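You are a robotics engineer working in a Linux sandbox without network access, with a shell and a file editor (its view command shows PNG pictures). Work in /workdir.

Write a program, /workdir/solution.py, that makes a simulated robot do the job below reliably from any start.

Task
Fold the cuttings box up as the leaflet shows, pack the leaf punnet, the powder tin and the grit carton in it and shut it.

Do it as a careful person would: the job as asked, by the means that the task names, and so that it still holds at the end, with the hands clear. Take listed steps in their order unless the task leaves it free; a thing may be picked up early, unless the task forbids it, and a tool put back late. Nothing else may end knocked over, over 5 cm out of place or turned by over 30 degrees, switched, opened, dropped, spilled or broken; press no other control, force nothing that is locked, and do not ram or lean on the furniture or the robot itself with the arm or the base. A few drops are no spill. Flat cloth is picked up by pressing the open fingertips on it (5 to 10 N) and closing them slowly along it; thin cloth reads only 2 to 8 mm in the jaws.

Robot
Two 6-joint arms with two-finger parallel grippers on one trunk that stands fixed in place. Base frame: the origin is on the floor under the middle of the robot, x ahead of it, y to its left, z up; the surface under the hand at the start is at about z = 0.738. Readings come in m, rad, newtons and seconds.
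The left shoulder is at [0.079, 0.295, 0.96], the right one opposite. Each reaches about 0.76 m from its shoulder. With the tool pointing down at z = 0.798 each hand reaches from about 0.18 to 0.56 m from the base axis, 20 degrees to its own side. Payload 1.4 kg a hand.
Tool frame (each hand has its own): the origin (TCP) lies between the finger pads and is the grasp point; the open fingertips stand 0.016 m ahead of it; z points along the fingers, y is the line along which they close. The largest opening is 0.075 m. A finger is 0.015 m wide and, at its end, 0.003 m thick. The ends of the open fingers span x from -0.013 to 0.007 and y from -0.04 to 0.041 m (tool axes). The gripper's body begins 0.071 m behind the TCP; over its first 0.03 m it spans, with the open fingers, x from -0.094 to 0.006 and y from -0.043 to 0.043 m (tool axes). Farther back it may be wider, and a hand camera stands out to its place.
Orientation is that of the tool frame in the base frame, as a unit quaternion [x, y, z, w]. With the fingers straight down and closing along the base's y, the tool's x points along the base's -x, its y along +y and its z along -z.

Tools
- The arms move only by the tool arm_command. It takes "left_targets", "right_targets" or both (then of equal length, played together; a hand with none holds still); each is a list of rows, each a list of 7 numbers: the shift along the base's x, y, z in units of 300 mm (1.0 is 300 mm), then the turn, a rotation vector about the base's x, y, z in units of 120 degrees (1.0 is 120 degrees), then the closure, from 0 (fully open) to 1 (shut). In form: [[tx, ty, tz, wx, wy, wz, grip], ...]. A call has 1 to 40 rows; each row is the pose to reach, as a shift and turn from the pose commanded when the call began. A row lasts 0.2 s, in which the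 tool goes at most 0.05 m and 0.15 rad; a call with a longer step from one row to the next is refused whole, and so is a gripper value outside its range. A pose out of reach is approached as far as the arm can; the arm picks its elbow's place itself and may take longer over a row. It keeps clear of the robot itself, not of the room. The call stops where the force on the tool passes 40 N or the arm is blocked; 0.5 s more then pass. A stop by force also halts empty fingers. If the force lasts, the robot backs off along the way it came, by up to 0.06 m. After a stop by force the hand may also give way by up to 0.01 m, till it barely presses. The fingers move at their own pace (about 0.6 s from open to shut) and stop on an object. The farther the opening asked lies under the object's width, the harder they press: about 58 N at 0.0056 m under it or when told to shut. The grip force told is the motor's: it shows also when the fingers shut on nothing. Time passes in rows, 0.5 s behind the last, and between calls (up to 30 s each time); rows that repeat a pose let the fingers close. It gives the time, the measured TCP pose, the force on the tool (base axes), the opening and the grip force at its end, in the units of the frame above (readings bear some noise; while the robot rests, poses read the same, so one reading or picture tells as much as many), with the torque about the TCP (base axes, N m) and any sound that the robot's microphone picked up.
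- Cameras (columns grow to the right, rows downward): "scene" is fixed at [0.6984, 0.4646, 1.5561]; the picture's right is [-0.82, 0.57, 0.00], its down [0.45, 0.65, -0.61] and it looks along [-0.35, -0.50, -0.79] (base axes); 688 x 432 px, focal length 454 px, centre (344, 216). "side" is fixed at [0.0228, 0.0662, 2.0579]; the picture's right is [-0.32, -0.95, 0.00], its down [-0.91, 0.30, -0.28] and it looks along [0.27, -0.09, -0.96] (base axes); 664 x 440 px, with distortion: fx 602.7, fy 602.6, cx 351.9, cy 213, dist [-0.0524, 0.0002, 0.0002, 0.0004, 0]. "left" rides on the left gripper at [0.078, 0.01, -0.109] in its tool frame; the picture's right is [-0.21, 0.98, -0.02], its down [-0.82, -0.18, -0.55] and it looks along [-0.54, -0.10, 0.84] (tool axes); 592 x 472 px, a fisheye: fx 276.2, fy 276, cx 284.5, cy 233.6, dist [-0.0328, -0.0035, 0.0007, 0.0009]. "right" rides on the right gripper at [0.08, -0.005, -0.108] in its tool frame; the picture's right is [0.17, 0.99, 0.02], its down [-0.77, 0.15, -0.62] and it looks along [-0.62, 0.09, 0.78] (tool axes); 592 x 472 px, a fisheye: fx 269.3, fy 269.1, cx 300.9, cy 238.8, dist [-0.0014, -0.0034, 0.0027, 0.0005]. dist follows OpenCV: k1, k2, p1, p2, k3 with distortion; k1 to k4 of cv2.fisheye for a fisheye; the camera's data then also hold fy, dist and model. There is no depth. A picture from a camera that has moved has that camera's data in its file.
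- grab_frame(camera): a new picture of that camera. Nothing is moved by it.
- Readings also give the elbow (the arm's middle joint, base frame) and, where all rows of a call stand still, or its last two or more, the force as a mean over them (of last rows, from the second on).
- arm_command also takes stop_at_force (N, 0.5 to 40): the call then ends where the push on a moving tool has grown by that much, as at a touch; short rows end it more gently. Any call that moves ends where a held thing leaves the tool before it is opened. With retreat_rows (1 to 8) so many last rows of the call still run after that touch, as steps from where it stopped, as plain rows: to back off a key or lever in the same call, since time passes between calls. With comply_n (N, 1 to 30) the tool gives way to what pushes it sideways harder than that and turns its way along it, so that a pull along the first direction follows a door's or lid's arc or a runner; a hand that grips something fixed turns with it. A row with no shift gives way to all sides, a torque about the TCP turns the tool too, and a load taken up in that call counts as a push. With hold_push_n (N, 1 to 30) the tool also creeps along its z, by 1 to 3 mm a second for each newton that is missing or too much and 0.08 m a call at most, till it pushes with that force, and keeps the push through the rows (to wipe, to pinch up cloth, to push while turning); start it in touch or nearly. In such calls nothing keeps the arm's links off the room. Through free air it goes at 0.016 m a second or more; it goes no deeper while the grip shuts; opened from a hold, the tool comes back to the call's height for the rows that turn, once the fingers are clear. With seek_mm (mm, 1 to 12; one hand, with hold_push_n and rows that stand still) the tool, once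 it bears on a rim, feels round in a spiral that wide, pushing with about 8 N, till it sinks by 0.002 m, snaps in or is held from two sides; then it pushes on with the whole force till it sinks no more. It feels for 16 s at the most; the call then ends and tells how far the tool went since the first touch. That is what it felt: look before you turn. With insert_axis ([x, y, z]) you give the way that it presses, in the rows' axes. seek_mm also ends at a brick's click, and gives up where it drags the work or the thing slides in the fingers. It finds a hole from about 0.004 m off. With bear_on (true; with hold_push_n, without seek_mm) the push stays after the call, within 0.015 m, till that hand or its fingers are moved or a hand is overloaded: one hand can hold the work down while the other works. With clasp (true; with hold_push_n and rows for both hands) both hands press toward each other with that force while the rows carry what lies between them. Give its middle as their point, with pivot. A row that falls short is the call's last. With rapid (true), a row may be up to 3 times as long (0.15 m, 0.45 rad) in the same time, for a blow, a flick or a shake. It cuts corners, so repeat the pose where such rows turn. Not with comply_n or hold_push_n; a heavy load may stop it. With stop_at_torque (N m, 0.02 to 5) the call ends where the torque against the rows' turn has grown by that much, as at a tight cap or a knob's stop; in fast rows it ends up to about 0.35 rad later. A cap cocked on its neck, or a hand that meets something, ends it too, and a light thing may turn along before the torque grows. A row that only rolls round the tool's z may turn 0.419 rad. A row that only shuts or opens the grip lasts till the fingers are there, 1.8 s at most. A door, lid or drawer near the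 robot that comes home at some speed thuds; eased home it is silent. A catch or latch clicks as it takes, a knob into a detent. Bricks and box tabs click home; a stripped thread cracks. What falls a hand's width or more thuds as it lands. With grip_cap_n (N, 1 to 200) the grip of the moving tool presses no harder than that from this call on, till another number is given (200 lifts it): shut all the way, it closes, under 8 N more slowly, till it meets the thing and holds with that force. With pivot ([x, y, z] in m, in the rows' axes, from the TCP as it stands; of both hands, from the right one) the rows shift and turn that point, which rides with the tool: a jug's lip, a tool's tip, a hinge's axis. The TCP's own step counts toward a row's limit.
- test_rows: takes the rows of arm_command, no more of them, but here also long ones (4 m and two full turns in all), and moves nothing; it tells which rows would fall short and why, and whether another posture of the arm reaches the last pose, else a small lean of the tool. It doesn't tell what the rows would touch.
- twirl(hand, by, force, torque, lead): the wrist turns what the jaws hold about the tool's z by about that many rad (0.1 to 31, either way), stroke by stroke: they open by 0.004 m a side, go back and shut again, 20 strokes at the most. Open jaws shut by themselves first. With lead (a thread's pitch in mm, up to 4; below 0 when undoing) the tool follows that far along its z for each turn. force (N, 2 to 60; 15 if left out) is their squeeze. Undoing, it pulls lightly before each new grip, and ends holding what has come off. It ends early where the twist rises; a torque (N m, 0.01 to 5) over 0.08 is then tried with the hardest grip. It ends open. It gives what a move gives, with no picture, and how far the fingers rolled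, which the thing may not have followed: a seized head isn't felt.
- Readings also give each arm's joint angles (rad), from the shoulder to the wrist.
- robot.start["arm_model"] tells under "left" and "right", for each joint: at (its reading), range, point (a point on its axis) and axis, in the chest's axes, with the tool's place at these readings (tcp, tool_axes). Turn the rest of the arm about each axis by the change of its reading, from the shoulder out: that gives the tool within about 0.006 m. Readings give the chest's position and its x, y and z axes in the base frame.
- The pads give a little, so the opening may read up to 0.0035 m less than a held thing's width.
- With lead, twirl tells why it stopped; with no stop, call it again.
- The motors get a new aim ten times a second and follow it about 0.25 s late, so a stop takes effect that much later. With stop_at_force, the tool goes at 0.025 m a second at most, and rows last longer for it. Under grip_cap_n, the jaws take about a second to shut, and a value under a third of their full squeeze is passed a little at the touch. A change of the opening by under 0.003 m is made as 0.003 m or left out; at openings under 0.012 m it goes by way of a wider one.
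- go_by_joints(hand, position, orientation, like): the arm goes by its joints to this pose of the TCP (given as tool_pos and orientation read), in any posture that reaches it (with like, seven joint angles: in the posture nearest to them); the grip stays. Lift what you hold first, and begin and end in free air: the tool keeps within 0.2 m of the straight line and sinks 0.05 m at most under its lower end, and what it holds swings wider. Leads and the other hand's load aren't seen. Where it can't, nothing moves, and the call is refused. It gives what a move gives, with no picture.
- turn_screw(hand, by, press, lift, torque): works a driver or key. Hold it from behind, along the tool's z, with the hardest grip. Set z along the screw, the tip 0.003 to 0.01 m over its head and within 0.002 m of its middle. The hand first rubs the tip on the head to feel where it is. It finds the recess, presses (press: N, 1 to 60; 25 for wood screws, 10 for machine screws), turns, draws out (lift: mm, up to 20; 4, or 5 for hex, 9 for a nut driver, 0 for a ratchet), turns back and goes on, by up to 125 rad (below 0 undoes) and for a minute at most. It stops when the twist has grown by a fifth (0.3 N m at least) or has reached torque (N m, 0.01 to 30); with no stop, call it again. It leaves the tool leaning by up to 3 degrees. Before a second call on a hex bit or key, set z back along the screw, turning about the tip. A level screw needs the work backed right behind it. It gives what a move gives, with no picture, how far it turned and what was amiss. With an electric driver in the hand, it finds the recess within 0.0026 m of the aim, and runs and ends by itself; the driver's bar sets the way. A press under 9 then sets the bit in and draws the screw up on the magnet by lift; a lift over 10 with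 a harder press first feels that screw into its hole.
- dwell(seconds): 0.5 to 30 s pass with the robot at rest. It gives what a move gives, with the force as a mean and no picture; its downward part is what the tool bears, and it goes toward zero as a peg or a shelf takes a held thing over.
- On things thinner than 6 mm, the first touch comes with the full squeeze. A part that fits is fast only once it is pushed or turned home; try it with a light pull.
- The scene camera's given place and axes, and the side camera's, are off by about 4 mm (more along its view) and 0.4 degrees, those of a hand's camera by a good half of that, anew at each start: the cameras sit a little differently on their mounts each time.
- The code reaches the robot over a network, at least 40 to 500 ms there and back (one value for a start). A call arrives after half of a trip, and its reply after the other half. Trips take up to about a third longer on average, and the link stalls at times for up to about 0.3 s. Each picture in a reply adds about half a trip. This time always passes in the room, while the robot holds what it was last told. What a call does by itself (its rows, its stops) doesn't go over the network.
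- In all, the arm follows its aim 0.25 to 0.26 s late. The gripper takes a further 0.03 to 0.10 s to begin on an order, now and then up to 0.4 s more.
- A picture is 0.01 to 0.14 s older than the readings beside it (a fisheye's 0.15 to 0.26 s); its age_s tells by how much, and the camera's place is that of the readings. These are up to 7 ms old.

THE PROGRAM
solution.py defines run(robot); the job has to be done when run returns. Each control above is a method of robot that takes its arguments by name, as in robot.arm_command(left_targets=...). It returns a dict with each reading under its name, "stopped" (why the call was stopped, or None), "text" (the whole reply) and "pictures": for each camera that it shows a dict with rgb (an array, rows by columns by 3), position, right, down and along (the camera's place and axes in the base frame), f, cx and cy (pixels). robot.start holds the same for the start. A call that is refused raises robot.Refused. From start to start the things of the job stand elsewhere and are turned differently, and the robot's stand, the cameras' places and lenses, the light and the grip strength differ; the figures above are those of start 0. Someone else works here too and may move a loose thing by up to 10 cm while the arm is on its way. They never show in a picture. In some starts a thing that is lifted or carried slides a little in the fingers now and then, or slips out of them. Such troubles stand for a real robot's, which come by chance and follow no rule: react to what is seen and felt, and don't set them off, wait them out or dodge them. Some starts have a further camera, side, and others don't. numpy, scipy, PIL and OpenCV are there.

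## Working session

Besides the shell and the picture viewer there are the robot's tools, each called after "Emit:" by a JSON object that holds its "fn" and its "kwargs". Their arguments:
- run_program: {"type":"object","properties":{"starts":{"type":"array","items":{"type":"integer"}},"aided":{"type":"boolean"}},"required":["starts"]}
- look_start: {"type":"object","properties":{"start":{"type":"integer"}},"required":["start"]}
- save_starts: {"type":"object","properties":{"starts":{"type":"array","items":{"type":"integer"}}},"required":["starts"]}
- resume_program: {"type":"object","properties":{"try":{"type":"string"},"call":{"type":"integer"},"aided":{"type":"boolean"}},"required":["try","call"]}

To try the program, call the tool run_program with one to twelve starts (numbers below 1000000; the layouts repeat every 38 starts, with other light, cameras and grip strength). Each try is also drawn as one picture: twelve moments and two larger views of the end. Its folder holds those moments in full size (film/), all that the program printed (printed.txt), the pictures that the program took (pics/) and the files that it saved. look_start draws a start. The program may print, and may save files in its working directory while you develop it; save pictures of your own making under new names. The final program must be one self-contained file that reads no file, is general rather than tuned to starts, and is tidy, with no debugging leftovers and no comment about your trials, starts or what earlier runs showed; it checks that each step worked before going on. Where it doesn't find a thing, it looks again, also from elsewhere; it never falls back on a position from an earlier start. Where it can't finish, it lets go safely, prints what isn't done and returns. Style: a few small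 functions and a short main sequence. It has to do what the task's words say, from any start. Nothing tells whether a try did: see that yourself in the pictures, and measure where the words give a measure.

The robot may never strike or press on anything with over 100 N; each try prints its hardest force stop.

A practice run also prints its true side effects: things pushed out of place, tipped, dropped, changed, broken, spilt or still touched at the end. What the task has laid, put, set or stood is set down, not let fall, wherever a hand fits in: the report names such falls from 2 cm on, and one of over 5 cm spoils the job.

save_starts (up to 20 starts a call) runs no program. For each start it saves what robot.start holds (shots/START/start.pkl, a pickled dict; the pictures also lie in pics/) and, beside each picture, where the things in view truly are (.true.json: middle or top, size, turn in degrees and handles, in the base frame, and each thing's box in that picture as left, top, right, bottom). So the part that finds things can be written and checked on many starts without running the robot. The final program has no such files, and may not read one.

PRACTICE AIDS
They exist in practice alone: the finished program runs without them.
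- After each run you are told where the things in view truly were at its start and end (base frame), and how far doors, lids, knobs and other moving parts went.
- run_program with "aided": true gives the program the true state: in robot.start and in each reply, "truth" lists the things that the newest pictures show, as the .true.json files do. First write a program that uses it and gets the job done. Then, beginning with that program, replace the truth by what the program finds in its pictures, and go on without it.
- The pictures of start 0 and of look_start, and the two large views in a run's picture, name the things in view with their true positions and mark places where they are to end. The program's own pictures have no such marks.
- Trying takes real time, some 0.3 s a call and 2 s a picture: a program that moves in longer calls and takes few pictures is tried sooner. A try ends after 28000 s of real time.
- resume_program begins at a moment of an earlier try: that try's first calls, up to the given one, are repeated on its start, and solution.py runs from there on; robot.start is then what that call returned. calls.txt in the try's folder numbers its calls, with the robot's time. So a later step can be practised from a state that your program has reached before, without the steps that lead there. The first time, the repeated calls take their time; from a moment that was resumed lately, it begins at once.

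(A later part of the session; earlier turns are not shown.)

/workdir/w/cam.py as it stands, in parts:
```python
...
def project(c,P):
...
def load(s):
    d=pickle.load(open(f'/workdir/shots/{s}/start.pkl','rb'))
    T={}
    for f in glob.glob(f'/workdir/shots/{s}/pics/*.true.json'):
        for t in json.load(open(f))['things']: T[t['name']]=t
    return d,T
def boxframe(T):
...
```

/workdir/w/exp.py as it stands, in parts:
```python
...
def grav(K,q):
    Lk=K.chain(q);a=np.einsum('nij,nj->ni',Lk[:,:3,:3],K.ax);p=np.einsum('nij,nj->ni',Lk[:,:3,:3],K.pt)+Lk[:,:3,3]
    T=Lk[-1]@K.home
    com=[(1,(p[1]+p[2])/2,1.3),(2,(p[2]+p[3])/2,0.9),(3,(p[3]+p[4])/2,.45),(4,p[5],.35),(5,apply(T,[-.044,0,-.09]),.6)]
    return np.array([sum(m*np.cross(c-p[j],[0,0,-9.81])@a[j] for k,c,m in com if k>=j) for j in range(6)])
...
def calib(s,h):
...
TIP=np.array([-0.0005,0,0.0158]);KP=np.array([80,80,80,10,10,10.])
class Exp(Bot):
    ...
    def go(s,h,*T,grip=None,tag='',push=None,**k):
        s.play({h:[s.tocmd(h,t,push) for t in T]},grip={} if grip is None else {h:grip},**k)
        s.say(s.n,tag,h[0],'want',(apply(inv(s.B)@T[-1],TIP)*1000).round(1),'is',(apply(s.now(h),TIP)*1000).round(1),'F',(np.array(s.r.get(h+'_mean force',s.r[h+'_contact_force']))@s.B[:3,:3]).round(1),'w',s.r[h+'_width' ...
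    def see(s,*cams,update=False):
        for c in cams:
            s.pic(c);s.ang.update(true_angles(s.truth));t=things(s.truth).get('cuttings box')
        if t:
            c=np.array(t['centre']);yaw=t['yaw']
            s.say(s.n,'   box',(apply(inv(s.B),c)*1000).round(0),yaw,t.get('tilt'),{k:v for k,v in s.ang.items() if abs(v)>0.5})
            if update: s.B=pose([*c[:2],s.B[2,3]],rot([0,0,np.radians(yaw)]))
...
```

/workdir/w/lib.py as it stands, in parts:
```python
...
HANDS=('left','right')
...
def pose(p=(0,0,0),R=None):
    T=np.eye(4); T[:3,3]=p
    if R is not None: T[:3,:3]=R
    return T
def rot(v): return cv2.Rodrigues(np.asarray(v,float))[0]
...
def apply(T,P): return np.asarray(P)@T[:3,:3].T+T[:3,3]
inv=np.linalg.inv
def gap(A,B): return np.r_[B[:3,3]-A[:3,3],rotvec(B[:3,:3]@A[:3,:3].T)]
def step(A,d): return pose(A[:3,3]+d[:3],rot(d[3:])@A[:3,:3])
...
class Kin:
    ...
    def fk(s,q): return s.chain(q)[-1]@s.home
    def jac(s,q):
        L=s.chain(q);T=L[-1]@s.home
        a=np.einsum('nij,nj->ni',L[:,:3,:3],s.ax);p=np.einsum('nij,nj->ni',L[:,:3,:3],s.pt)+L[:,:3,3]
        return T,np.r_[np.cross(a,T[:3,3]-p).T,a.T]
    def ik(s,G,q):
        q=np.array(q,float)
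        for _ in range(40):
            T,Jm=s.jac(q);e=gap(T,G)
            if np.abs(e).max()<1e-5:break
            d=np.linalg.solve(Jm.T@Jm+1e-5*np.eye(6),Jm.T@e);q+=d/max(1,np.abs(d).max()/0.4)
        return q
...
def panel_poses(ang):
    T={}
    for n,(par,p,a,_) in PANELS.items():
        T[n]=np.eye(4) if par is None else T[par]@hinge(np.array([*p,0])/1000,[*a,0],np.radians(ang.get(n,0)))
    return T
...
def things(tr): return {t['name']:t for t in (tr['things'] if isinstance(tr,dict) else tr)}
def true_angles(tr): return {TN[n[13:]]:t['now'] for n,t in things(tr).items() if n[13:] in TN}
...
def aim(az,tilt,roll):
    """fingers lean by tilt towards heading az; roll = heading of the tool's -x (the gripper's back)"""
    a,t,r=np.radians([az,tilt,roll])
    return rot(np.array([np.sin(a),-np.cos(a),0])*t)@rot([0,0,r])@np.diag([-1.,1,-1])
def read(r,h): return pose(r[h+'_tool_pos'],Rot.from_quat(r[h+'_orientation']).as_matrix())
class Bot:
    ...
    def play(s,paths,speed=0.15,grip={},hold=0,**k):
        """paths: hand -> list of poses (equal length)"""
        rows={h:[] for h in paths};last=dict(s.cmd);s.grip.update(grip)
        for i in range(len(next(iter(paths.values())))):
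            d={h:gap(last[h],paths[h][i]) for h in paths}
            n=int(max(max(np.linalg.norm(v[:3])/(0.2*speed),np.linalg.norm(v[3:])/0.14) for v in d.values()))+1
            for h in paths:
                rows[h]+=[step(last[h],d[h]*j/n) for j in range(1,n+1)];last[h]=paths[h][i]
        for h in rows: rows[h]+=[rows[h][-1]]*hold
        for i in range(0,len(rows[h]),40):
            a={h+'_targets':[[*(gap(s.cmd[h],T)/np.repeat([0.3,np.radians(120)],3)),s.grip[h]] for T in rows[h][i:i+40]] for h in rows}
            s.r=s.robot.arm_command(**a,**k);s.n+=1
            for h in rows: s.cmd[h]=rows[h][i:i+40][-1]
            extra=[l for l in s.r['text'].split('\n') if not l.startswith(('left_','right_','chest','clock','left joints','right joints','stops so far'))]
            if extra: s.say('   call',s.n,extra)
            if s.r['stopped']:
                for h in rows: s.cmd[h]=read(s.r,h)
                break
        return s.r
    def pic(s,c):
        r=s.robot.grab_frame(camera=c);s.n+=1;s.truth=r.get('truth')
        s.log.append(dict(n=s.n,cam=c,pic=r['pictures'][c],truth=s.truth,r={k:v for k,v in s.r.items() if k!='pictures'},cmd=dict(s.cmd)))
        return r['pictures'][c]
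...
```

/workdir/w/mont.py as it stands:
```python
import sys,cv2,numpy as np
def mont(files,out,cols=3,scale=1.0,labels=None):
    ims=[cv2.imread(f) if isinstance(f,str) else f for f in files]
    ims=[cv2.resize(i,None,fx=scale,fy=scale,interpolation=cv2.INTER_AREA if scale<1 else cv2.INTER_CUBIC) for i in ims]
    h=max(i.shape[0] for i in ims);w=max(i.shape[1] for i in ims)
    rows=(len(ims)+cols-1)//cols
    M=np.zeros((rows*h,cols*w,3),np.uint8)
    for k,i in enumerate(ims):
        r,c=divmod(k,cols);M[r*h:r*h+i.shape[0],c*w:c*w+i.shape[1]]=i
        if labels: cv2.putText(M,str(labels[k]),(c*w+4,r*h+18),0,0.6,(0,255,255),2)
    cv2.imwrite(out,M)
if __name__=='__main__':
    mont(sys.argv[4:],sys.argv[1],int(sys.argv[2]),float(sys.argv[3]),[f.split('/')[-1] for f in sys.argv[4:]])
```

```bash
cd /workdir && grep -E "RES|call|LIM" runs/019_start23/log.txt | cut -c1-220
```

```text
RES (5, 6, 4, 15, 55) [ 0.  -0.3 11.7 11.8  0.  19.9  0.  18.3] [  4.6 272.   18.3] [2.1, -1.8, -0.8]
RES (5, 6, 7, 15, 55) [ 0.  -0.1 12.5 13.  13.7 15.8  0.  19.4] [  2.4 268.9  19.4] [1.1, -1.2, -0.8]
RES (15, 6, 4, 15, 55) [ 0.   0.3 12.9 14.   0.  20.9  0.  18.4] [  5.5 270.7  18.4] [0.2, -1.2, 0.7]
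RES (5, 6, 4, 25, 45) [ 0.  -0.  21.9 22.2 -0.2 30.  -0.2 29.3] [  3.4 269.   29.3] [1.6, -1.3, -1.5]
RES (5, 6, 4, 25, 35) [-0.3 -0.  24.2 24.1 26.3 26.6 24.8 25. ] [ -0.2 286.   25. ] [-0.2, -6.3, 0.4]
RES (25, 6, 4, 25, 55) [ 0.   0.7 21.5 23.1 -0.2 30.7 -0.2 29.2] [  4.  271.   29.2] [1.4, -0.3, -2.2]
RES (0, 6, 4, 15, 65) [ 0.2  1.1  0.3 12.5  0.3 20.6  0.3 18.2] [  4.6 272.2  18.2] [-3.0, -0.2, 0.7]
RES (5, 3, 2.5, 15, 55) [ 0.3 -0.2 13.  12.7  0.3 19.   0.3 16.4] [  3.4 275.6  16.4] [1.6, -0.5, -2.4]
RES (0, 6, 4, 15, 65) [ 0.4  1.3 10.6 12.4  0.5 20.   0.5 17.5] [  4.2 273.2  17.5] [2.9, -2.6, -2.1]
RES 30 -0.0 0.0 [2.48, -1.6, -1.6] -> -0.0 -0.0
RES 45 -0.0 0.0 [1.16, 0.04, -0.87] -> -0.0 -0.0
RES 60 -0.0 0.0 [0.02, -0.91, -1.62] -> -0.0 -0.0
RES 90 -0.0 0.0 [-2.58, -0.85, 0.52] -> -0.0 -0.0
RES 120 -0.0 0.0 [-2.84, -1.44, 0.24] -> -0.0 -0.0
RES 150 -0.0 0.0 [-3.17, -1.54, 1.35] -> -0.0 -0.0
RES 170 -0.0 0.0 [-1.38, -1.39, 1.18] -> -0.0 -0.0
```

```bash
cd /workdir
cat > w/fr.py <<'E'
from lib import *
np.set_printoptions(suppress=True,linewidth=250)
for s in(0,8,23):
    D=pickle.load(open(f'/workdir/runs/004_start{s}/log.pkl','rb'))
    for h in HANDS:
        K=Kin(D['start'],h);E=[]
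        for l in D['log']:
            if l['cam']!=h:continue
            q=K.ik(read(l['r'],h),np.array(l['r'][h+'_joint angles'])[J]);qc=K.ik(l['cmd'][h],q)
            E.append((qc-q)*1000)
        E=np.array(E)
        print(s,h)
        for j in range(6): print('  ',np.sort(E[:,j]).round(0).astype(int))
E
cd w && python fr.py
```

```text
0 left
   [-7 -6 -6 -6 -6 -5 -4 -4 -2 -2 -2 -2  0  0  0  1  1  2  3  3  4  4]
   [-10 -10  -9  -8  -6  -6  -6  -5  -4  -3  -3  -1   0   0   4   4   6   7   7  11  11  11]
   [-21 -11 -11 -11  -7  -6  -4  -2  -2  -2  -2  -2  -1  -1  -1   0   3   5   5  11  14  26]
   [-11 -10  -8  -4  -4  -2  -2  -2   0   1   2   2   2   3   4   5   5   7   8  10  11  12]
   [-8 -6 -5 -4 -3 -2 -1 -1  0  0  0  0  0  1  1  2  3  3  3  4  4  4]
   [-8 -6 -5 -5 -3 -2 -2 -2 -2 -2 -2  0  0  1  3  3  3  5  5  6  6  7]
0 right
   [-6 -3 -3 -3 -2 -1 -1  0  0  0  0  1  1  1  2  2  2  3  3  4  4  4]
   [-8 -7 -7 -7 -5 -5 -4 -3 -2 -2  1  1  2  4  4  4  7  9 11 11 12 13]
   [-18 -12 -10 -10  -8  -8  -6  -5  -5  -3  -2  -2  -2  -1   0   1   2   2   4   5   5   9]
   [-10  -7  -4  -4  -3  -2  -2  -1  -1   0   0   0   1   1   2   3   3   3   4   5   5   7]
   [-5 -4 -3 -3 -1 -1  0  1  1  1  2  2  2  3  3  4  4  4  5  5  7  8]
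   [-12 -10  -5  -4  -4  -1  -1  -1  -1   0   0   0   0   1   1   2   3   3   3   3   5   6]
8 left
   [-4 -3 -2 -2 -1 -1 -1 -1 -1 -1 -1  0  0  0  1  1  2  3  3  3  3  4]
   [-8 -7 -7 -4 -4 -4 -4 -4 -3 -3 -2 -1  1  4  5  5  6  6  6  7  8  9]
   [-19  -9  -8  -7  -6  -6  -5  -3  -3  -3  -2  -2  -1  -1   0   1   1   1   3   3   3  14]
   [-9 -6 -4 -3 -2 -2 -2 -1  1  2  2  3  4  4  4  4  5  6  6  6  7 20]
   [-6 -5 -3 -3 -3 -2 -2 -1 -1 -1  0  0  0  0  1  2  3  3  6  7  7  9]
   [-8 -6 -5 -4 -4 -2 -2 -2 -2 -1 -1 -1 -1  0  0  0  1  2  2  3  3  4]
8 right
   [-4 -2 -2 -2 -2 -1 -1 -1  0  0  0  0  1  2  2  2  2  2  3  3  3  4]
   [-11  -9  -8  -7  -7  -6  -6  -6  -3  -3  -1  -1   1   1   2   3   3   5   5   5   8   9]
   [-10  -8  -6  -5  -5  -5  -5  -4  -3   1   1   1   1   2   2   2   3   4   8   8   9  10]
   [-12  -9  -8  -6  -3  -3  -3  -2  -1  -1  -1  -1   0   0   1   1   2   3   3   4   8   8]
   [-6 -5 -4 -3 -1  0  0  0  1  2  2  2  3  3  3  3  4  4  4  4  4  8]
   [-5 -4 -4 -3 -3 -2 -2 -2 -1 -1  0  0  1  1  2  3  3  3  4  4  5  6]
23 left
   [-6 -5 -5 -5 -4 -4 -3 -3 -3 -3 -2 -1 -1  0  0  0  1  1  2  3  3  3]
   [-14 -10 -10  -9  -7  -7  -7  -6  -6  -3  -2   0   2   3   4   5   8  10  10  10  10  12]
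   [-12 -11 -11 -11  -8  -7  -4  -2  -2  -2   1   1   2   3   4   5   6   7   8   8   9  13]
   [-14  -9  -9  -7  -6  -4  -1  -1   0   1   2   2   3   4   4   5   6   6   7   7   8  10]
   [-9 -5 -5 -5 -5 -4 -4 -3 -3 -2 -2 -1 -1  0  3  4  4  5  5  6  7  8]
   [-9 -6 -6 -5 -5 -4 -4 -4 -4 -4 -3 -3 -2 -1 -1  0  1  2  4  4  5  6]
23 right
   [-5 -3 -3 -2 -2 -1 -1  0  0  0  1  1  1  2  2  2  2  3  3  3  3  4]
   [-6 -6 -6 -5 -4 -4 -3 -3 -3 -3 -1  2  3  4  5  6  6  6  7  8  8 12]
   [-14 -11 -11 -10  -8  -8  -5  -5  -5  -4  -3  -3  -2  -2  -2  -2  -1  -1  -1   2   4   5]
   [-6 -5 -3 -3 -1  0  0  0  1  1  2  2  4  4  5  6  6  6  7  9 10 15]
   [-6 -5 -5 -4 -3 -3 -2 -2 -1  0  0  1  1  2  2  2  3  4  4  4  4  8]
   [-14  -8  -7  -6  -6  -5  -5  -4  -4  -4  -4  -3  -2  -1   0   0   1   2   3   4   4   5]
```

```bash
cd /workdir && cat > w/mo.py <<'E'
"""experiment harness, second version: joint space feed-forward; poses are tip frames in box coordinates (mm)"""
from lib import *
from exp import calib,grav,TIP,KP,I
from cam import load,boxframe
np.set_printoptions(suppress=True,linewidth=200)
X,Y,Z=np.eye(3)
FRIC=np.array([3.5,8,8,5,4,4])/1000
LAG=np.array([0,0,0,.09,.09,.09])
def turn(axis,deg): return rot(np.asarray(axis,float)*np.radians(deg))
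class Way:
    """p: place (mm, box frame) of the tool point `at` (mm from the closed tip); R orientation; push N; w opening mm"""
    def __init__(s,p,R,push=(0,0,0),w=None,at=(0,0,0)):
        s.p=np.array(p,float);s.R=R;s.push=np.array(push,float);s.w=w;s.at=np.array(at,float)
class Arm(Kin):
    def __init__(s,start,h,x):
        super().__init__(start,h);s.h=h;s.x=x;s.drag=np.zeros(6);s.w=start[h+'_width']*1000
        O=pose(s.pt[0]);s.base=O@step(I,x[1])@inv(O)
        s.note(start);s.sync()
    def note(s,r):
        s.read=read(r,s.h);s.q=s.ik(s.read,np.array(r[s.h+'_joint angles'])[J])
        s.force=np.array(r.get(s.h+'_mean force',r[s.h+'_contact_force']));s.width=r[s.h+'_width']*1000
    def trueq(s,q): return q+s.x[0]+s.x[3]*grav(s,q)
    def true(s,q=None): return s.base@s.fk(s.trueq(s.q if q is None else q))@pose(TIP)
    def sync(s): s.cmd=s.read;s.goal=s.true();s.qg=s.q;s.push=np.zeros(3)
    def solve(s,T,q):
        t=s.ik(inv(s.base)@T@pose(-TIP),q+s.x[0]);return t-s.x[0]-s.x[3]*grav(s,t-s.x[0])
class Exp:
    def __init__(s,robot,start):
        s.robot=robot;s.r=robot.start;d,T=load(start);s.B=pose(*boxframe(T));s.B[2,3]-=0.0015
        s.arm={h:Arm({**d,**robot.start},h,calib(start,h)) for h in HANDS};s.ang={};s.f=open('log.txt','w');s.n=0;s.log=[];s.fr=[];s.T={}
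    def say(s,*a): print(*a,file=s.f,flush=True)
    def now(s,h,at=(0,0,0)): return apply(inv(s.B)@s.arm[h].true(),np.array(at)/1000)*1000
    def go(s,h,*ways,**k): return s.both({h:ways},**k)
    def both(s,paths,speed=120,spin=35,hold=0,tag='',**k):
        rows={h:[] for h in paths}
        for ways in zip(*paths.values()):
            legs=[]
            for h,w in zip(paths,ways):
                a=s.arm[h];A=a.goal@pose(w.at/1000);legs.append((a,w,A,gap(A,s.B@pose(w.p/1000,w.R)),a.push,s.B[:3,:3]@w.push))
            n=1+int(max(max(np.linalg.norm(d[:3])*5000/speed,np.degrees(np.linalg.norm(d[3:]))*5/spin,np.linalg.norm(f1-f0)/4) for a,w,A,d,f0,f1 in legs)-1e-6)
            for a,w,A,d,f0,f1 in legs:
                if w.w is not None:a.w=w.w
                for t in np.arange(1,n+1)/n:
                    a.goal=step(A,d*t)@pose(-w.at/1000);a.push=f0+t*(f1-f0)
                    q=a.solve(a.goal,a.qg);dq=q-a.qg;a.qg=q
                    a.drag=np.clip(a.drag+dq/0.002,-1,1)
                    if (q<a.range[:,0]).any() or (q>a.range[:,1]).any(): s.say('  LIMIT',a.h,q.round(2))
                    rows[a.h].append([q+a.jac(q)[1].T@np.r_[a.push,np.cross(a.goal[:3,:3]@TIP,a.push)]/KP+FRIC*a.drag,dq,a.w])
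        for h in rows:
            R=rows[h];R+=[[R[-1][0],np.zeros(6),R[-1][2]]]*hold
            rows[h]=[(s.arm[h].fk(q+(LAG*(dq+R[i+1][1])/0.4 if i+1<len(R) and i%40<39 else 0)),w) for i,(q,dq,w) in enumerate(R)]
        for i in range(0,len(rows[h]),40):
            a={h+'_targets':[[*(gap(s.arm[h].cmd,T)/np.repeat([0.3,np.radians(120)],3)),float(np.clip(1-w/75,0,1))] for T,w in rows[h][i:i+40]] for h in rows}
            s.r=s.robot.arm_command(**a,rapid=any(np.linalg.norm(np.diff(np.r_[np.zeros((1,7)),v],axis=0)[:,3:6],axis=1).max()>0.145/2.095 for v in a.values()),**k);s.n+=1
            for h in rows: s.arm[h].cmd=rows[h][i:i+40][-1][0]
            for a in s.arm.values(): a.note(s.r)
            extra=[l for l in s.r['text'].split('\n') if not l.startswith(('left_','right_','chest','clock','left joints','right joints','stops so far'))]
            if extra: s.say('   call',s.n,extra)
            if s.r['stopped']:
                for a in s.arm.values(): a.sync()
                break
        s.truth(s.r)
        for h in paths:
            a=s.arm[h];w=paths[h][-1]
            s.fr.append((h,a.q-a.qg,a.drag,a.push))
            s.say(s.n,tag,h[0],'want',w.p.round(1),'is',s.now(h,w.at).round(1),'F',(a.force@s.B[:3,:3]).round(1),'w',round(a.width,1),s.angs())
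    def truth(s,r):
        if r.get('truth'): s.T.update(things(r['truth']));s.ang.update(true_angles(r['truth']))
    def angs(s): return ' '.join(f'{k}={v:.0f}' for k,v in s.ang.items() if abs(v)>0.9)
    def see(s,*cams,update=False):
        for c in cams:
            r=s.robot.grab_frame(camera=c);s.n+=1;s.truth(r)
            s.log.append(dict(n=s.n,cam=c,pic=r['pictures'][c],truth=r.get('truth'),r={k:v for k,v in s.r.items() if k!='pictures'}))
        t=s.T.get('cuttings box')
        if t:
            c=np.array(t['centre']);yaw=t['yaw']
            s.say(s.n,'   box',(apply(inv(s.B),c)*1000).round(0),yaw,t.get('tilt'),s.angs())
            if update: s.B=pose([*c[:2],s.B[2,3]],rot([0,0,np.radians(yaw)]))
    def save(s): pickle.dump(dict(start=dict(s.robot.start),log=s.log,fr=s.fr),open('log.pkl','wb'))
E
cat > solution.py <<'E'
import sys;sys.path.insert(0,'/workdir/w')
from mo import *
def run(robot):
    b=Exp(robot,23);F,B='left','right'
    b.go(B,Way((0,300,120),aim(0,0,180),w=60))
    R=aim(110,20,200)
    b.go(F,Way((0,40,30),R,w=0));b.go(F,Way((0,40,3),R,-Z),Way((0,40,3),R,-24*Z),speed=50)
    e=np.array([0,291,0.]);d=-Y;at=(0,-30,0)
    W=lambda p,t,push=(0,0,0):Way(p,aim(-90,t,180),push,at=at)
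    b.see(B)
    def fl(): return round(apply(panel_poses(b.ang)['flap'],e/1000)[2]*1000,1),round(b.now(B,at)[2],1)
    H=np.array([0,248,1.5])
    V=((5,6,4,15,55),(15,6,4,15,55),(5,6,4,25,45),(5,6,4,25,35),(25,6,4,25,55),(5,3,2.5,15,55),(5,6,7,15,55),(5,6,5,15,65),(5,6,5,15,65))
    for i,(t0,dn,f,z,t1) in enumerate(V):
        b.go(B,W(e-10*d+30*Z,t0),W(e-10*d+8*Z,t0))
        b.go(B,W(e-6*d,t0,-3*Z),W(e,t0,(f+1)*d-3*Z),W(e,t0,f*d-dn*Z),speed=40);A=[fl()]
        b.go(B,W(e+z*Z,t0,f*d),speed=40);A+=[fl()]
        b.go(B,W(e+z*Z,t1,f*d),spin=15);A+=[fl()]
        b.go(B,W(e+z*Z+10*d,t1,f*d),speed=40);A+=[fl()]
        b.say('RES',(t0,dn,f,z,t1),np.array(A).ravel(),b.now(B,at).round(1),b.arm[B].force)
        if i>5 and A[-1][0]>A[-1][1]+2:break
        b.go(B,W(e-15*d+10*Z,t1),speed=50)
    b.go(B,W(e+12*d+4*Z,60),speed=50)
    R2=aim(110,45,200)
    b.go(F,Way((0,40,3),R),Way((0,40,30),R),Way((0,138,30),R2));b.go(F,Way((0,138,3),R2,-Z),Way((0,138,3),R2,-20*Z),speed=50)
    def arc(a):
        t=np.radians(a);return W(H+30*(-d*np.cos(t)+Z*np.sin(t))-2*(d*np.sin(t)+Z*np.cos(t)),np.clip(75-a,10,60))
    a0=15
    for a1 in(30,45,60,90,120,150,170):
        b.go(B,*[arc(a) for a in np.linspace(a0,a1,6)],speed=50,hold=2);A=dict(b.ang);f=b.arm[B].force
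        a0=max(10,a1-75)
        b.go(B,*[arc(a) for a in np.linspace(a1,a0,6)],speed=50);A1=dict(b.ang)
        b.truth(robot.dwell(seconds=5))
        b.say('RES',a1,A['flap'],A.get('lid'),f,'->',A1['flap'],b.ang['flap'])
    b.save()
E
```

```text
(no output)
```

Emit:
{"fn": "run_program", "kwargs": {"starts": [23], "aided": true}}

```text
start 23: the program ran to its end; ended at 206 s after 82 calls; force stops 0; side effects: flat box lid is still touched; picture: runs/020_start23/film.png
truly, at the start (base frame, m): cuttings box middle [0.337, 0.042, 0.733], turned -179.0 degrees; leaf punnet middle [0.285, 0.298, 0.742], turned -20.0 degrees; cuttings box inside top [0.337, 0.04, 0.735], turned -179.0 degrees; powder tin middle [0.382, 0.264, 0.743], turned 85.0 degrees; grit carton middle [0.371, -0.407, 0.742], turned 44.0 degrees; cuttings box inner wall middle [0.334, 0.194, 0.733], turned to -0.0 degrees (shut 90.0, open 0.0); cuttings box wall top middle [0.335, 0.166, 0.733], turned to -0.0 degrees (shut 90.0, open 0.0); cuttings box front wall middle [0.335, 0.137, 0.733], turned to -0.0 degrees (shut 90.0, open 0.0); cuttings box right back ear middle [0.231, -0.054, 0.733], turned to 0.0 degrees (shut 90.0, open 0.0); cuttings box left front ear middle [0.442, 0.139, 0.733], turned to -0.0 degrees (shut 90.0, open 0.0); cuttings box right lid wing middle [0.244, -0.147, 0.733], turned to 0.0 degrees (shut 90.0, open 0.0); cuttings box right front ear middle [0.228, 0.135, 0.733], turned to -0.0 degrees (shut 90.0, open 0.0); cuttings box back wall middle [0.338, -0.053, 0.733], turned to -0.0 degrees (shut 90.0, open 0.0); cuttings box lid middle [0.34, -0.142, 0.733], turned to 0.0 degrees (shut 90.0, open 0.0); cuttings box right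 side middle [0.23, 0.04, 0.733], turned to -0.0 degrees (shut 90.0, open 0.0); cuttings box left side middle [0.444, 0.044, 0.733], turned to -0.0 degrees (shut 90.0, open 0.0)
truly, at the end (base frame, m): cuttings box middle [0.337, 0.048, 0.733], turned -179.0 degrees; leaf punnet middle [0.285, 0.298, 0.742], turned -20.0 degrees; cuttings box inside top [0.337, 0.046, 0.735], turned -179.0 degrees; powder tin middle [0.382, 0.264, 0.743], turned 85.0 degrees; grit carton middle [0.371, -0.407, 0.742], turned 44.0 degrees; cuttings box back wall middle [0.338, -0.047, 0.733], turned to -0.0 degrees (shut 90.0, open 0.0); cuttings box lid middle [0.34, -0.136, 0.733], turned to 0.0 degrees (shut 90.0, open 0.0); cuttings box lid flap middle [0.341, -0.221, 0.733], turned to 0.0 degrees (shut 90.0, open 0.0); cuttings box right lid wing middle [0.244, -0.141, 0.733], turned to 0.1 degrees (shut 90.0, open 0.0); cuttings box right back ear middle [0.231, -0.048, 0.733], turned to 0.0 degrees (shut 90.0, open 0.0); cuttings box left lid wing middle [0.436, -0.138, 0.733], turned to 0.1 degrees (shut 90.0, open 0.0); cuttings box left back ear middle [0.445, -0.045, 0.733], turned to 0.0 degrees (shut 90.0, open 0.0); cuttings box right side middle [0.23, 0.046, 0.733], turned to 0.0 degrees (shut 90.0, open 0.0); cuttings box left side middle [0.444, 0.05, 0.733], turned to 0.0 degrees (shut 90.0, open 0.0); cuttings box front wall middle [0.335, 0.143, 0.733], turned to 0.0 degrees (shut 90.0, open 0.0); cuttings box right front ear middle [0.228, 0.141, 0.733], turned to -0.0 degrees (shut 90.0, open 0.0)
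truly, parts that move: cuttings box inner wall turns from 90 (shut) to 0 (open) degrees: -0 at the start, -0 to -0 on the way, -0 at the end; cuttings box wall top turns from 90 (shut) to 0 (open) degrees: -0 at the start, -0 to -0 on the way, -0 at the end; cuttings box front wall turns from 90 (shut) to 0 (open) degrees: -0 at the start, -0 to -0 on the way, 0 at the end; cuttings box right back ear turns from 90 (shut) to 0 (open) degrees: 0 at the start, 0 to 0 on the way, 0 at the end; cuttings box left front ear turns from 90 (shut) to 0 (open) degrees: -0 at the start, -0 to -0 on the way, -0 at the end; cuttings box right lid wing turns from 90 (shut) to 0 (open) degrees: 0 at the start, 0 to 0.1 on the way, 0.1 at the end; cuttings box right front ear turns from 90 (shut) to 0 (open) degrees: -0 at the start, -0 to -0 on the way, -0 at the end; cuttings box back wall turns from 90 (shut) to 0 (open) degrees: -0 at the start, -0 to 3.8 on the way, -0 at the end
```

```bash
cd /workdir && grep -E "RES|call|LIM" runs/020_start23/log.txt | cut -c1-220
```

```text
RES (5, 6, 4, 15, 55) [ 0.  -0.3 16.1 16.3  0.3 21.   0.3 20.6] [  4.7 269.3  20.6] [ 2.3 -1.7 -1.9]
RES (15, 6, 4, 15, 55) [ 0.  -0.1 15.3 16.2  0.4 20.9  0.4 20.6] [  5.4 269.3  20.6] [ 1.  -1.1 -1.3]
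RES (5, 6, 4, 25, 45) [ 0.4 -0.6 26.4 26.4  0.1 29.4  0.1 29.9] [  4.7 267.   29.9] [ 1.2 -0.6 -0.5]
RES (5, 6, 4, 25, 35) [ 0.1 -0.2 26.  26.3 25.5 26.2 23.1 24.3] [  1.9 286.2  24.3] [ 4.3 -9.1 -2.9]
RES (25, 6, 4, 25, 55) [-0.1  0.8  0.  28.8  0.  30.1  0.  30.2] [  5.9 268.8  30.2] [ 3.  -2.3 -2.7]
RES (5, 3, 2.5, 15, 55) [ 0.  -0.2 15.8 15.8  0.  18.9  0.  17.7] [  3.5 272.7  17.7] [ 1.4 -1.3  1.8]
RES (5, 6, 7, 15, 55) [ 0.  -0.3 15.1 15.3  0.3 19.7  0.  25.1] [  7.3 261.5  25.1] [ 1.8 -1.8 -0.7]
RES (5, 6, 5, 15, 65) [ 0.  -0.4 15.  15.1  0.3 21.4  0.3 21.6] [  3.9 268.5  21.6] [ 2.1 -2.8 -2.1]
RES (5, 6, 5, 15, 65) [ 0.3 -0.2 16.4 16.6  0.4 20.6  0.4 20.7] [  4.9 269.1  20.7] [ 0.5 -1.7 -1.7]
RES 30 0.3 0.0 [-0.6  0.4  0.2] -> -0.0 -0.0
RES 45 -0.0 0.0 [ 1.1 -0.3 -1.3] -> -0.0 -0.0
RES 60 -0.0 0.0 [-1.9 -0.4  0.3] -> -0.0 -0.0
RES 90 -0.0 0.0 [-0.1 -0.1 -0.2] -> -0.0 -0.0
RES 120 -0.0 0.0 [-1.1 -0.5  0.2] -> -0.0 -0.0
RES 150 0.0 0.0 [-0.4 -0.8  0.2] -> 0.0 0.0
RES 170 0.0 0.0 [-0.8 -0.1  0.3] -> 0.0 0.0
```

```bash
cd /workdir && sed -n 4,11p runs/020_start23/log.txt; cat > solution.py <<'E'
import sys;sys.path.insert(0,'/workdir/w')
from mo import *
def run(robot):
    b=Exp(robot,23);F,B='left','right'
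    b.go(B,Way((0,300,120),aim(0,0,180),w=60))
    R=aim(110,45,200)
    b.go(F,Way((0,138,30),R,w=0));b.go(F,Way((0,138,3),R,-Z),Way((0,138,3),R,-28*Z),speed=50)
    e=np.array([0,291,0.]);d=-Y;at=(0,-30,0)
    W=lambda p,t,push=(0,0,0):Way(p,aim(-90,t,180),push,at=at)
    b.see(B)
    for t0,dn,f in((5,6,7),(5,12,7),(5,6,4),(15,6,7)):
        b.go(B,W(e-10*d+30*Z,t0),W(e-10*d+8*Z,t0))
        b.go(B,W(e-6*d,t0,-3*Z),W(e,t0,(f+2)*d-3*Z),W(e,t0,f*d-dn*Z),speed=40);A=[]
        for t in range(t0+5,66,5):
            b.go(B,W(e,t,f*d-dn*Z),spin=15);A.append(b.ang['flap'])
            if (t0,dn,f)==(5,6,7) and t%10==0:b.see(B)
        b.say('RES',(t0,dn,f),A,b.now(B,at).round(1),b.arm[B].force)
        b.go(B,W(e-15*d+10*Z,t),speed=50)
    b.save()
E
```

```text
4    box [0. 0. 1.] -179.0 0 
5  r want [  0. 301.   8.] is [  3.4 300.8   6. ] F [4.  0.4 2.1] w 59.8 
6  r want [  0. 291.   0.] is [  1.3 288.1  -0.3] F [0.7 5.  1.3] w 60.2 
7  r want [  0. 291.  15.] is [  1.2 287.3  16.3] F [ 0.8  3.8 -1.9] w 60.2 lid=2 back=2
8  r want [  0. 291.  15.] is [  1.9 280.8  21. ] F [ 0.4 -1.   1. ] w 59.8 
9  r want [  0. 281.  15.] is [  4.7 269.3  20.6] F [-2.3  1.7 -1.9] w 59.8 
RES (5, 6, 4, 15, 55) [ 0.  -0.3 16.1 16.3  0.3 21.   0.3 20.6] [  4.7 269.3  20.6] [ 2.3 -1.7 -1.9]
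10  r want [  0. 306.  10.] is [ -0.2 307.1   8.2] F [ 2.3 -2.8  1.9] w 59.8 
```

Emit:
{"fn": "run_program", "kwargs": {"starts": [23], "aided": true}}

```text
start 23: the program ran to its end; ended at 96 s after 68 calls; force stops 0; side effects: flat box lid is still touched; picture: runs/021_start23/film.png
truly, at the start (base frame, m): cuttings box middle [0.337, 0.042, 0.733], turned -179.0 degrees; leaf punnet middle [0.285, 0.298, 0.742], turned -20.0 degrees; cuttings box inside top [0.337, 0.04, 0.735], turned -179.0 degrees; powder tin middle [0.382, 0.264, 0.743], turned 85.0 degrees; grit carton middle [0.371, -0.407, 0.742], turned 44.0 degrees; cuttings box inner wall middle [0.334, 0.194, 0.733], turned to -0.0 degrees (shut 90.0, open 0.0); cuttings box wall top middle [0.335, 0.166, 0.733], turned to -0.0 degrees (shut 90.0, open 0.0); cuttings box front wall middle [0.335, 0.137, 0.733], turned to -0.0 degrees (shut 90.0, open 0.0); cuttings box right back ear middle [0.231, -0.054, 0.733], turned to 0.0 degrees (shut 90.0, open 0.0); cuttings box left front ear middle [0.442, 0.139, 0.733], turned to -0.0 degrees (shut 90.0, open 0.0); cuttings box right lid wing middle [0.244, -0.147, 0.733], turned to 0.0 degrees (shut 90.0, open 0.0); cuttings box right front ear middle [0.228, 0.135, 0.733], turned to -0.0 degrees (shut 90.0, open 0.0); cuttings box back wall middle [0.338, -0.053, 0.733], turned to -0.0 degrees (shut 90.0, open 0.0); cuttings box lid middle [0.34, -0.142, 0.733], turned to 0.0 degrees (shut 90.0, open 0.0); cuttings box right side middle [0.23, 0.04, 0.733], turned to -0.0 degrees (shut 90.0, open 0.0); cuttings box left side middle [0.444, 0.044, 0.733], turned to -0.0 degrees (shut 90.0, open 0.0)
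truly, at the end (base frame, m): cuttings box middle [0.337, 0.042, 0.733], turned -179.0 degrees; leaf punnet middle [0.285, 0.298, 0.742], turned -20.0 degrees; cuttings box inside top [0.337, 0.04, 0.735], turned -179.0 degrees; powder tin middle [0.382, 0.264, 0.743], turned 85.0 degrees; grit carton middle [0.371, -0.407, 0.742], turned 44.0 degrees; cuttings box back wall middle [0.338, -0.053, 0.733], turned to -0.0 degrees (shut 90.0, open 0.0); cuttings box lid flap middle [0.341, -0.227, 0.733], turned to 1.0 degrees (shut 90.0, open 0.0); cuttings box lid middle [0.34, -0.142, 0.733], turned to 0.0 degrees (shut 90.0, open 0.0); cuttings box right back ear middle [0.231, -0.054, 0.733], turned to -0.0 degrees (shut 90.0, open 0.0); cuttings box right lid wing middle [0.244, -0.147, 0.733], turned to 0.1 degrees (shut 90.0, open 0.0); cuttings box left back ear middle [0.445, -0.051, 0.733], turned to -0.0 degrees (shut 90.0, open 0.0); cuttings box left lid wing middle [0.436, -0.144, 0.733], turned to 0.1 degrees (shut 90.0, open 0.0); cuttings box right side middle [0.23, 0.04, 0.733], turned to -0.0 degrees (shut 90.0, open 0.0); cuttings box left side middle [0.444, 0.044, 0.733], turned to -0.0 degrees (shut 90.0, open 0.0); cuttings box front wall middle [0.335, 0.137, 0.733], turned to 0.0 degrees (shut 90.0, open 0.0); cuttings box right front ear middle [0.228, 0.135, 0.733], turned to 0.0 degrees (shut 90.0, open 0.0)
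truly, parts that move: cuttings box inner wall turns from 90 (shut) to 0 (open) degrees: -0 at the start, -0 to -0 on the way, -0 at the end; cuttings box wall top turns from 90 (shut) to 0 (open) degrees: -0 at the start, -0 to -0 on the way, -0 at the end; cuttings box front wall turns from 90 (shut) to 0 (open) degrees: -0 at the start, -0 to -0 on the way, 0 at the end; cuttings box right back ear turns from 90 (shut) to 0 (open) degrees: 0 at the start, 0 to 0 on the way, -0 at the end; cuttings box left front ear turns from 90 (shut) to 0 (open) degrees: -0 at the start, -0 to -0 on the way, -0 at the end; cuttings box right lid wing turns from 90 (shut) to 0 (open) degrees: 0 at the start, 0 to 0.1 on the way, 0.1 at the end; cuttings box right front ear turns from 90 (shut) to 0 (open) degrees: -0 at the start, -0 to -0 on the way, 0 at the end; cuttings box back wall turns from 90 (shut) to 0 (open) degrees: -0 at the start, -0 to -0 on the way, -0 at the end
```

```bash
cd /workdir && sed -n 4,24p runs/021_start23/log.txt | grep -v box;grep -E "RES|call|LIM" runs/021_start23/log.txt | cut -c1-220; cd w; python - <<'E'
from lib import *
from mont import mont
D=pickle.load(open('../runs/021_start23/log.pkl','rb'))
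ims=[]
for l in D['log'][1:]:
    c=l['pic'];u=project(c,apply(read(l['r'],'right'),[0,-.03,.016])).astype(int)
    ims.append(np.ascontiguousarray(np.clip(c['rgb'][u[1]-40:u[1]+40,u[0]-50:u[0]+50,::-1]*1.5,0,255).astype(np.uint8)))
mont(ims,'a.png',3,4)
E
```

```text
5  r want [  0. 301.   8.] is [  3.3 300.5   6.2] F [4.1 0.1 2. ] w 59.8 
6  r want [  0. 291.   0.] is [  1.2 287.6  -0.3] F [0.9 6.6 7. ] w 60.5 
7  r want [  0. 291.   0.] is [  1.1 287.6   0.1] F [1.4 5.  4.3] w 60.5 
9  r want [  0. 291.   0.] is [  1.1 287.9   0.4] F [-1.1  4.7  4.8] w 60.2 
10  r want [  0. 291.   0.] is [  1.3 288.3   0.4] F [-0.6  3.3  8. ] w 60.2 
12  r want [  0. 291.   0.] is [  1.2 288.6   0.8] F [0.2 4.  7.1] w 60.2 flap=1
13  r want [  0. 291.   0.] is [  1.2 288.5   1. ] F [0.8 3.9 6.4] w 60.2 flap=1
15  r want [  0. 291.   0.] is [  1.1 288.8   1. ] F [4.1 3.1 9. ] w 59.8 flap=2
16  r want [  0. 291.   0.] is [  1.2 288.8   1.3] F [3.2 2.3 7.9] w 59.8 flap=2
18  r want [  0. 291.   0.] is [  1.2 289.    1.7] F [2.7 3.3 6.1] w 59.8 flap=2
19  r want [  0. 291.   0.] is [  1.2 289.1   1.6] F [3.4 4.4 9.1] w 59.8 flap=2
21  r want [  0. 291.   0.] is [  1.4 288.9   1.8] F [0.4 2.7 8. ] w 59.8 flap=2
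22  r want [  0. 291.   0.] is [  0.8 288.8   1.6] F [ 3.8  1.7 10.4] w 59.8 flap=2
24  r want [  0. 291.   0.] is [ -2.3 288.8   1.7] F [1.6 2.9 7.9] w 59.8 flap=2
RES (5, 6, 7) [0.2, 0.6, 0.8, 1.1, 1.3, 1.5, 1.6, 1.7, 1.7, 1.6, 1.5, 1.5] [ -2.3 288.8   1.7] [-1.5 -2.9  7.9]
RES (5, 12, 7) [1.6, 1.9, 2.0, 2.2, 2.3, 1.3, 1.3, 1.3, 1.3, 1.3, 1.3, 1.3] [  2.9 291.7  -0.1] [ 1.4 -5.5 11.1]
RES (5, 6, 4) [1.3, 1.4, 1.6, 1.7, 1.4, 1.4, 1.4, 1.4, 1.4, 1.4, 1.4, 1.4] [  1.5 290.8   1.4] [-0.9 -0.2  7. ]
RES (15, 6, 7) [1.6, 2.1, 2.4, 2.6, 2.9, 3.4, 3.8, 4.2, 4.3, 4.4] [  0.3 288.1   1.7] [-2.6 -2.   7.8]
```

View /workdir/w/a.png

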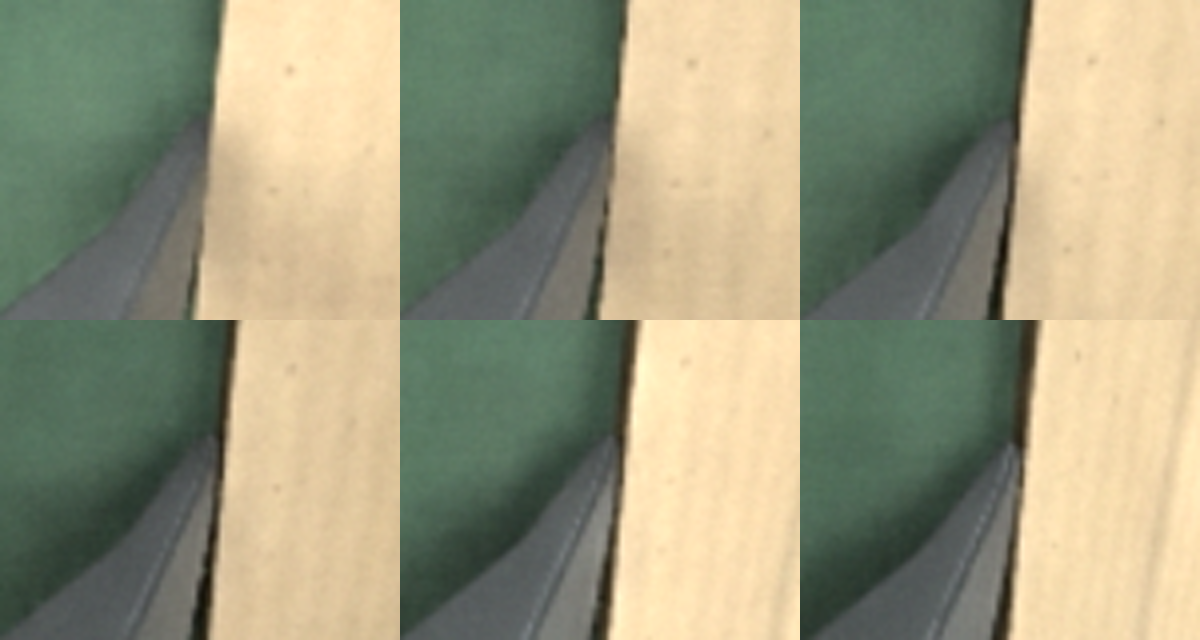

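```bash
cd /workdir && cat > solution.py <<'E'
import sys;sys.path.insert(0,'/workdir/w')
from mo import *
def run(robot):
    b=Exp(robot,23);F,B='left','right'
    b.go(B,Way((0,300,120),aim(0,0,180),w=60))
    R=aim(110,45,200)
    b.go(F,Way((0,130,30),R,w=0));b.go(F,Way((0,130,3),R,-Z),Way((0,130,3),R,-32*Z),speed=50)
    e=np.array([0,291,0.]);d=-Y;at=(0,-30,0)
    W=lambda p,t,push=(0,0,0):Way(p,aim(-90,t,180),push,at=at)
    b.see(B)
    H=np.array([0,248,1.5])
    def lift(a,t,f):
        Q=turn(X,a);return W(H+Q@(e-H),t,Q@np.array([0,-f,min(a*.28,6)]))
    for t0,f,co in((20,10,1),(20,10,0),(25,10,0),(25,10,1),(30,10,0)):
        b.go(B,W(e-10*d+30*Z,t0),W(e-10*d+8*Z,t0))
        b.go(B,W(e-6*d,t0,-3*Z),W(e,t0,(f+1)*d-3*Z),W(e,t0,f*d-8*Z),speed=40);A=[]
        for a in(5,10,15,20,25,30,35):
            b.go(B,lift(a,t0-co*min(a,15),f),speed=30);A.append(b.ang['flap'])
            if A[-1]<a/3:break
        p=b.now(B,at).round(1);fo=b.arm[B].force
        b.go(B,W(e-15*d+20*Z,t0),speed=50)
        b.say('RES',(t0,f,co),A,p,fo,'rest',b.ang['flap'])
        if b.ang['flap']>4:break
    b.go(B,W(e-10*d+5*Z,50),W(e-6*d,50,-2*Z),W(e+10*d,50,5*d-2*Z),speed=40)
    def arc(a):
        t=np.radians(a);return W(H+30*(-d*np.cos(t)+Z*np.sin(t))-2*(d*np.sin(t)+Z*np.cos(t)),np.clip(75-a,10,55),4*(d*np.sin(t)+Z*np.cos(t)))
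    a0=15
    for a1 in(30,45,60,90,120,150,170):
        b.go(B,*[arc(a) for a in np.linspace(a0,a1,6)],speed=50,hold=2);A=dict(b.ang);f=b.arm[B].force
        if A['flap']<10:break
        a0=max(5,a1-90)
        b.go(B,*[arc(a) for a in np.linspace(a1,a0,6)],Way(arc(a0).p,arc(a0).R,at=at),speed=50);A1=dict(b.ang)
        b.truth(robot.dwell(seconds=5))
        b.say('RES',a1,A['flap'],A.get('lid'),f,'->',A1['flap'],b.ang['flap'])
    b.save()
E
```

```text
(no output)
```

Emit:
{"fn": "run_program", "kwargs": {"starts": [23], "aided": true}}

```text
start 23: the program ran to its end; ended at 60 s after 37 calls; force stops 0; side effects: flat box lid is still touched; picture: runs/022_start23/film.png
truly, at the start (base frame, m): cuttings box middle [0.337, 0.042, 0.733], turned -179.0 degrees; leaf punnet middle [0.285, 0.298, 0.742], turned -20.0 degrees; cuttings box inside top [0.337, 0.04, 0.735], turned -179.0 degrees; powder tin middle [0.382, 0.264, 0.743], turned 85.0 degrees; grit carton middle [0.371, -0.407, 0.742], turned 44.0 degrees; cuttings box inner wall middle [0.334, 0.194, 0.733], turned to -0.0 degrees (shut 90.0, open 0.0); cuttings box wall top middle [0.335, 0.166, 0.733], turned to -0.0 degrees (shut 90.0, open 0.0); cuttings box front wall middle [0.335, 0.137, 0.733], turned to -0.0 degrees (shut 90.0, open 0.0); cuttings box right back ear middle [0.231, -0.054, 0.733], turned to 0.0 degrees (shut 90.0, open 0.0); cuttings box left front ear middle [0.442, 0.139, 0.733], turned to -0.0 degrees (shut 90.0, open 0.0); cuttings box right lid wing middle [0.244, -0.147, 0.733], turned to 0.0 degrees (shut 90.0, open 0.0); cuttings box right front ear middle [0.228, 0.135, 0.733], turned to -0.0 degrees (shut 90.0, open 0.0);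 cuttings box back wall middle [0.338, -0.053, 0.733], turned to -0.0 degrees (shut 90.0, open 0.0); cuttings box lid middle [0.34, -0.142, 0.733], turned to 0.0 degrees (shut 90.0, open 0.0); cuttings box right side middle [0.23, 0.04, 0.733], turned to -0.0 degrees (shut 90.0, open 0.0); cuttings box left side middle [0.444, 0.044, 0.733], turned to -0.0 degrees (shut 90.0, open 0.0)
truly, at the end (base frame, m): cuttings box middle [0.337, 0.059, 0.733], turned -179.0 degrees; leaf punnet middle [0.285, 0.298, 0.742], turned -20.0 degrees; cuttings box inside top [0.337, 0.058, 0.735], turned -179.0 degrees; powder tin middle [0.382, 0.264, 0.743], turned 85.0 degrees; grit carton middle [0.371, -0.407, 0.742], turned 44.0 degrees; cuttings box back wall middle [0.338, -0.036, 0.733], turned to -0.0 degrees (shut 90.0, open 0.0); cuttings box lid middle [0.339, -0.125, 0.733], turned to 0.0 degrees (shut 90.0, open 0.0); cuttings box lid flap middle [0.34, -0.21, 0.733], turned to -0.0 degrees (shut 90.0, open 0.0); cuttings box right lid wing middle [0.243, -0.129, 0.733], turned to 0.1 degrees (shut 90.0, open 0.0); cuttings box right back ear middle [0.231, -0.036, 0.733], turned to 0.0 degrees (shut 90.0, open 0.0); cuttings box left lid wing middle [0.435, -0.127, 0.733], turned to 0.1 degrees (shut 90.0, open 0.0); cuttings box left back ear middle [0.445, -0.034, 0.733], turned to 0.0 degrees (shut 90.0, open 0.0); cuttings box right side middle [0.23, 0.058, 0.733], turned to 0.0 degrees (shut 90.0, open 0.0); cuttings box left side middle [0.444, 0.06, 0.733], turned to 0.0 degrees (shut 90.0, open 0.0); cuttings box front wall middle [0.336, 0.154, 0.733], turned to -0.0 degrees (shut 90.0, open 0.0); cuttings box right front ear middle [0.229, 0.153, 0.733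], turned to 0.0 degrees (shut 90.0, open 0.0)
truly, parts that move: cuttings box inner wall turns from 90 (shut) to 0 (open) degrees: -0 at the start, -0 to -0 on the way, -0 at the end; cuttings box wall top turns from 90 (shut) to 0 (open) degrees: -0 at the start, -0 to -0 on the way, -0 at the end; cuttings box front wall turns from 90 (shut) to 0 (open) degrees: -0 at the start, -0 to -0 on the way, -0 at the end; cuttings box right back ear turns from 90 (shut) to 0 (open) degrees: 0 at the start, 0 to 0 on the way, 0 at the end; cuttings box left front ear turns from 90 (shut) to 0 (open) degrees: -0 at the start, -0 to -0 on the way, -0 at the end; cuttings box right lid wing turns from 90 (shut) to 0 (open) degrees: 0 at the start, 0 to 0.1 on the way, 0.1 at the end; cuttings box right front ear turns from 90 (shut) to 0 (open) degrees: -0 at the start, -0 to -0 on the way, 0 at the end; cuttings box back wall turns from 90 (shut) to 0 (open) degrees: -0 at the start, -0.1 to -0 on the way, -0 at the end
```

```bash
cd /workdir && grep -E "RES|call|LIM" runs/022_start23/log.txt | cut -c1-220
```

```text
   call 3 ['stopped in row 11 (left hand): the arm was blocked; the commanded pose is now the measured one']
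RES (20, 10, 1) [3.8, 6.5, 8.3, 9.7, 11.4, 13.3, 14.2] [ -2.6 273.   24.3] [-0.1 -9.2 -1.1] rest -0.1
RES (20, 10, 0) [4.5, 8.1, 9.8, 12.1, -0.1] [  1.2 239.   33.1] [ 4.1 -0.9 -2.2] rest -0.1
RES (25, 10, 0) [0.5] [  5.6 252.8  15.9] [ 2.7  0.4 -2.8] rest 0.5
RES (25, 10, 1) [5.7, 0.2] [  1.  252.2  14.5] [ 0.8  0.5 -2.9] rest 0.2
RES (30, 10, 0) [-0.0] [  8.5 252.   19.7] [-4.6  2.3  1.9] rest -0.0
```

```bash
cd /workdir && sed -i 's/-32\*Z/-27*Z/' solution.py
```

```text
(no output)
```

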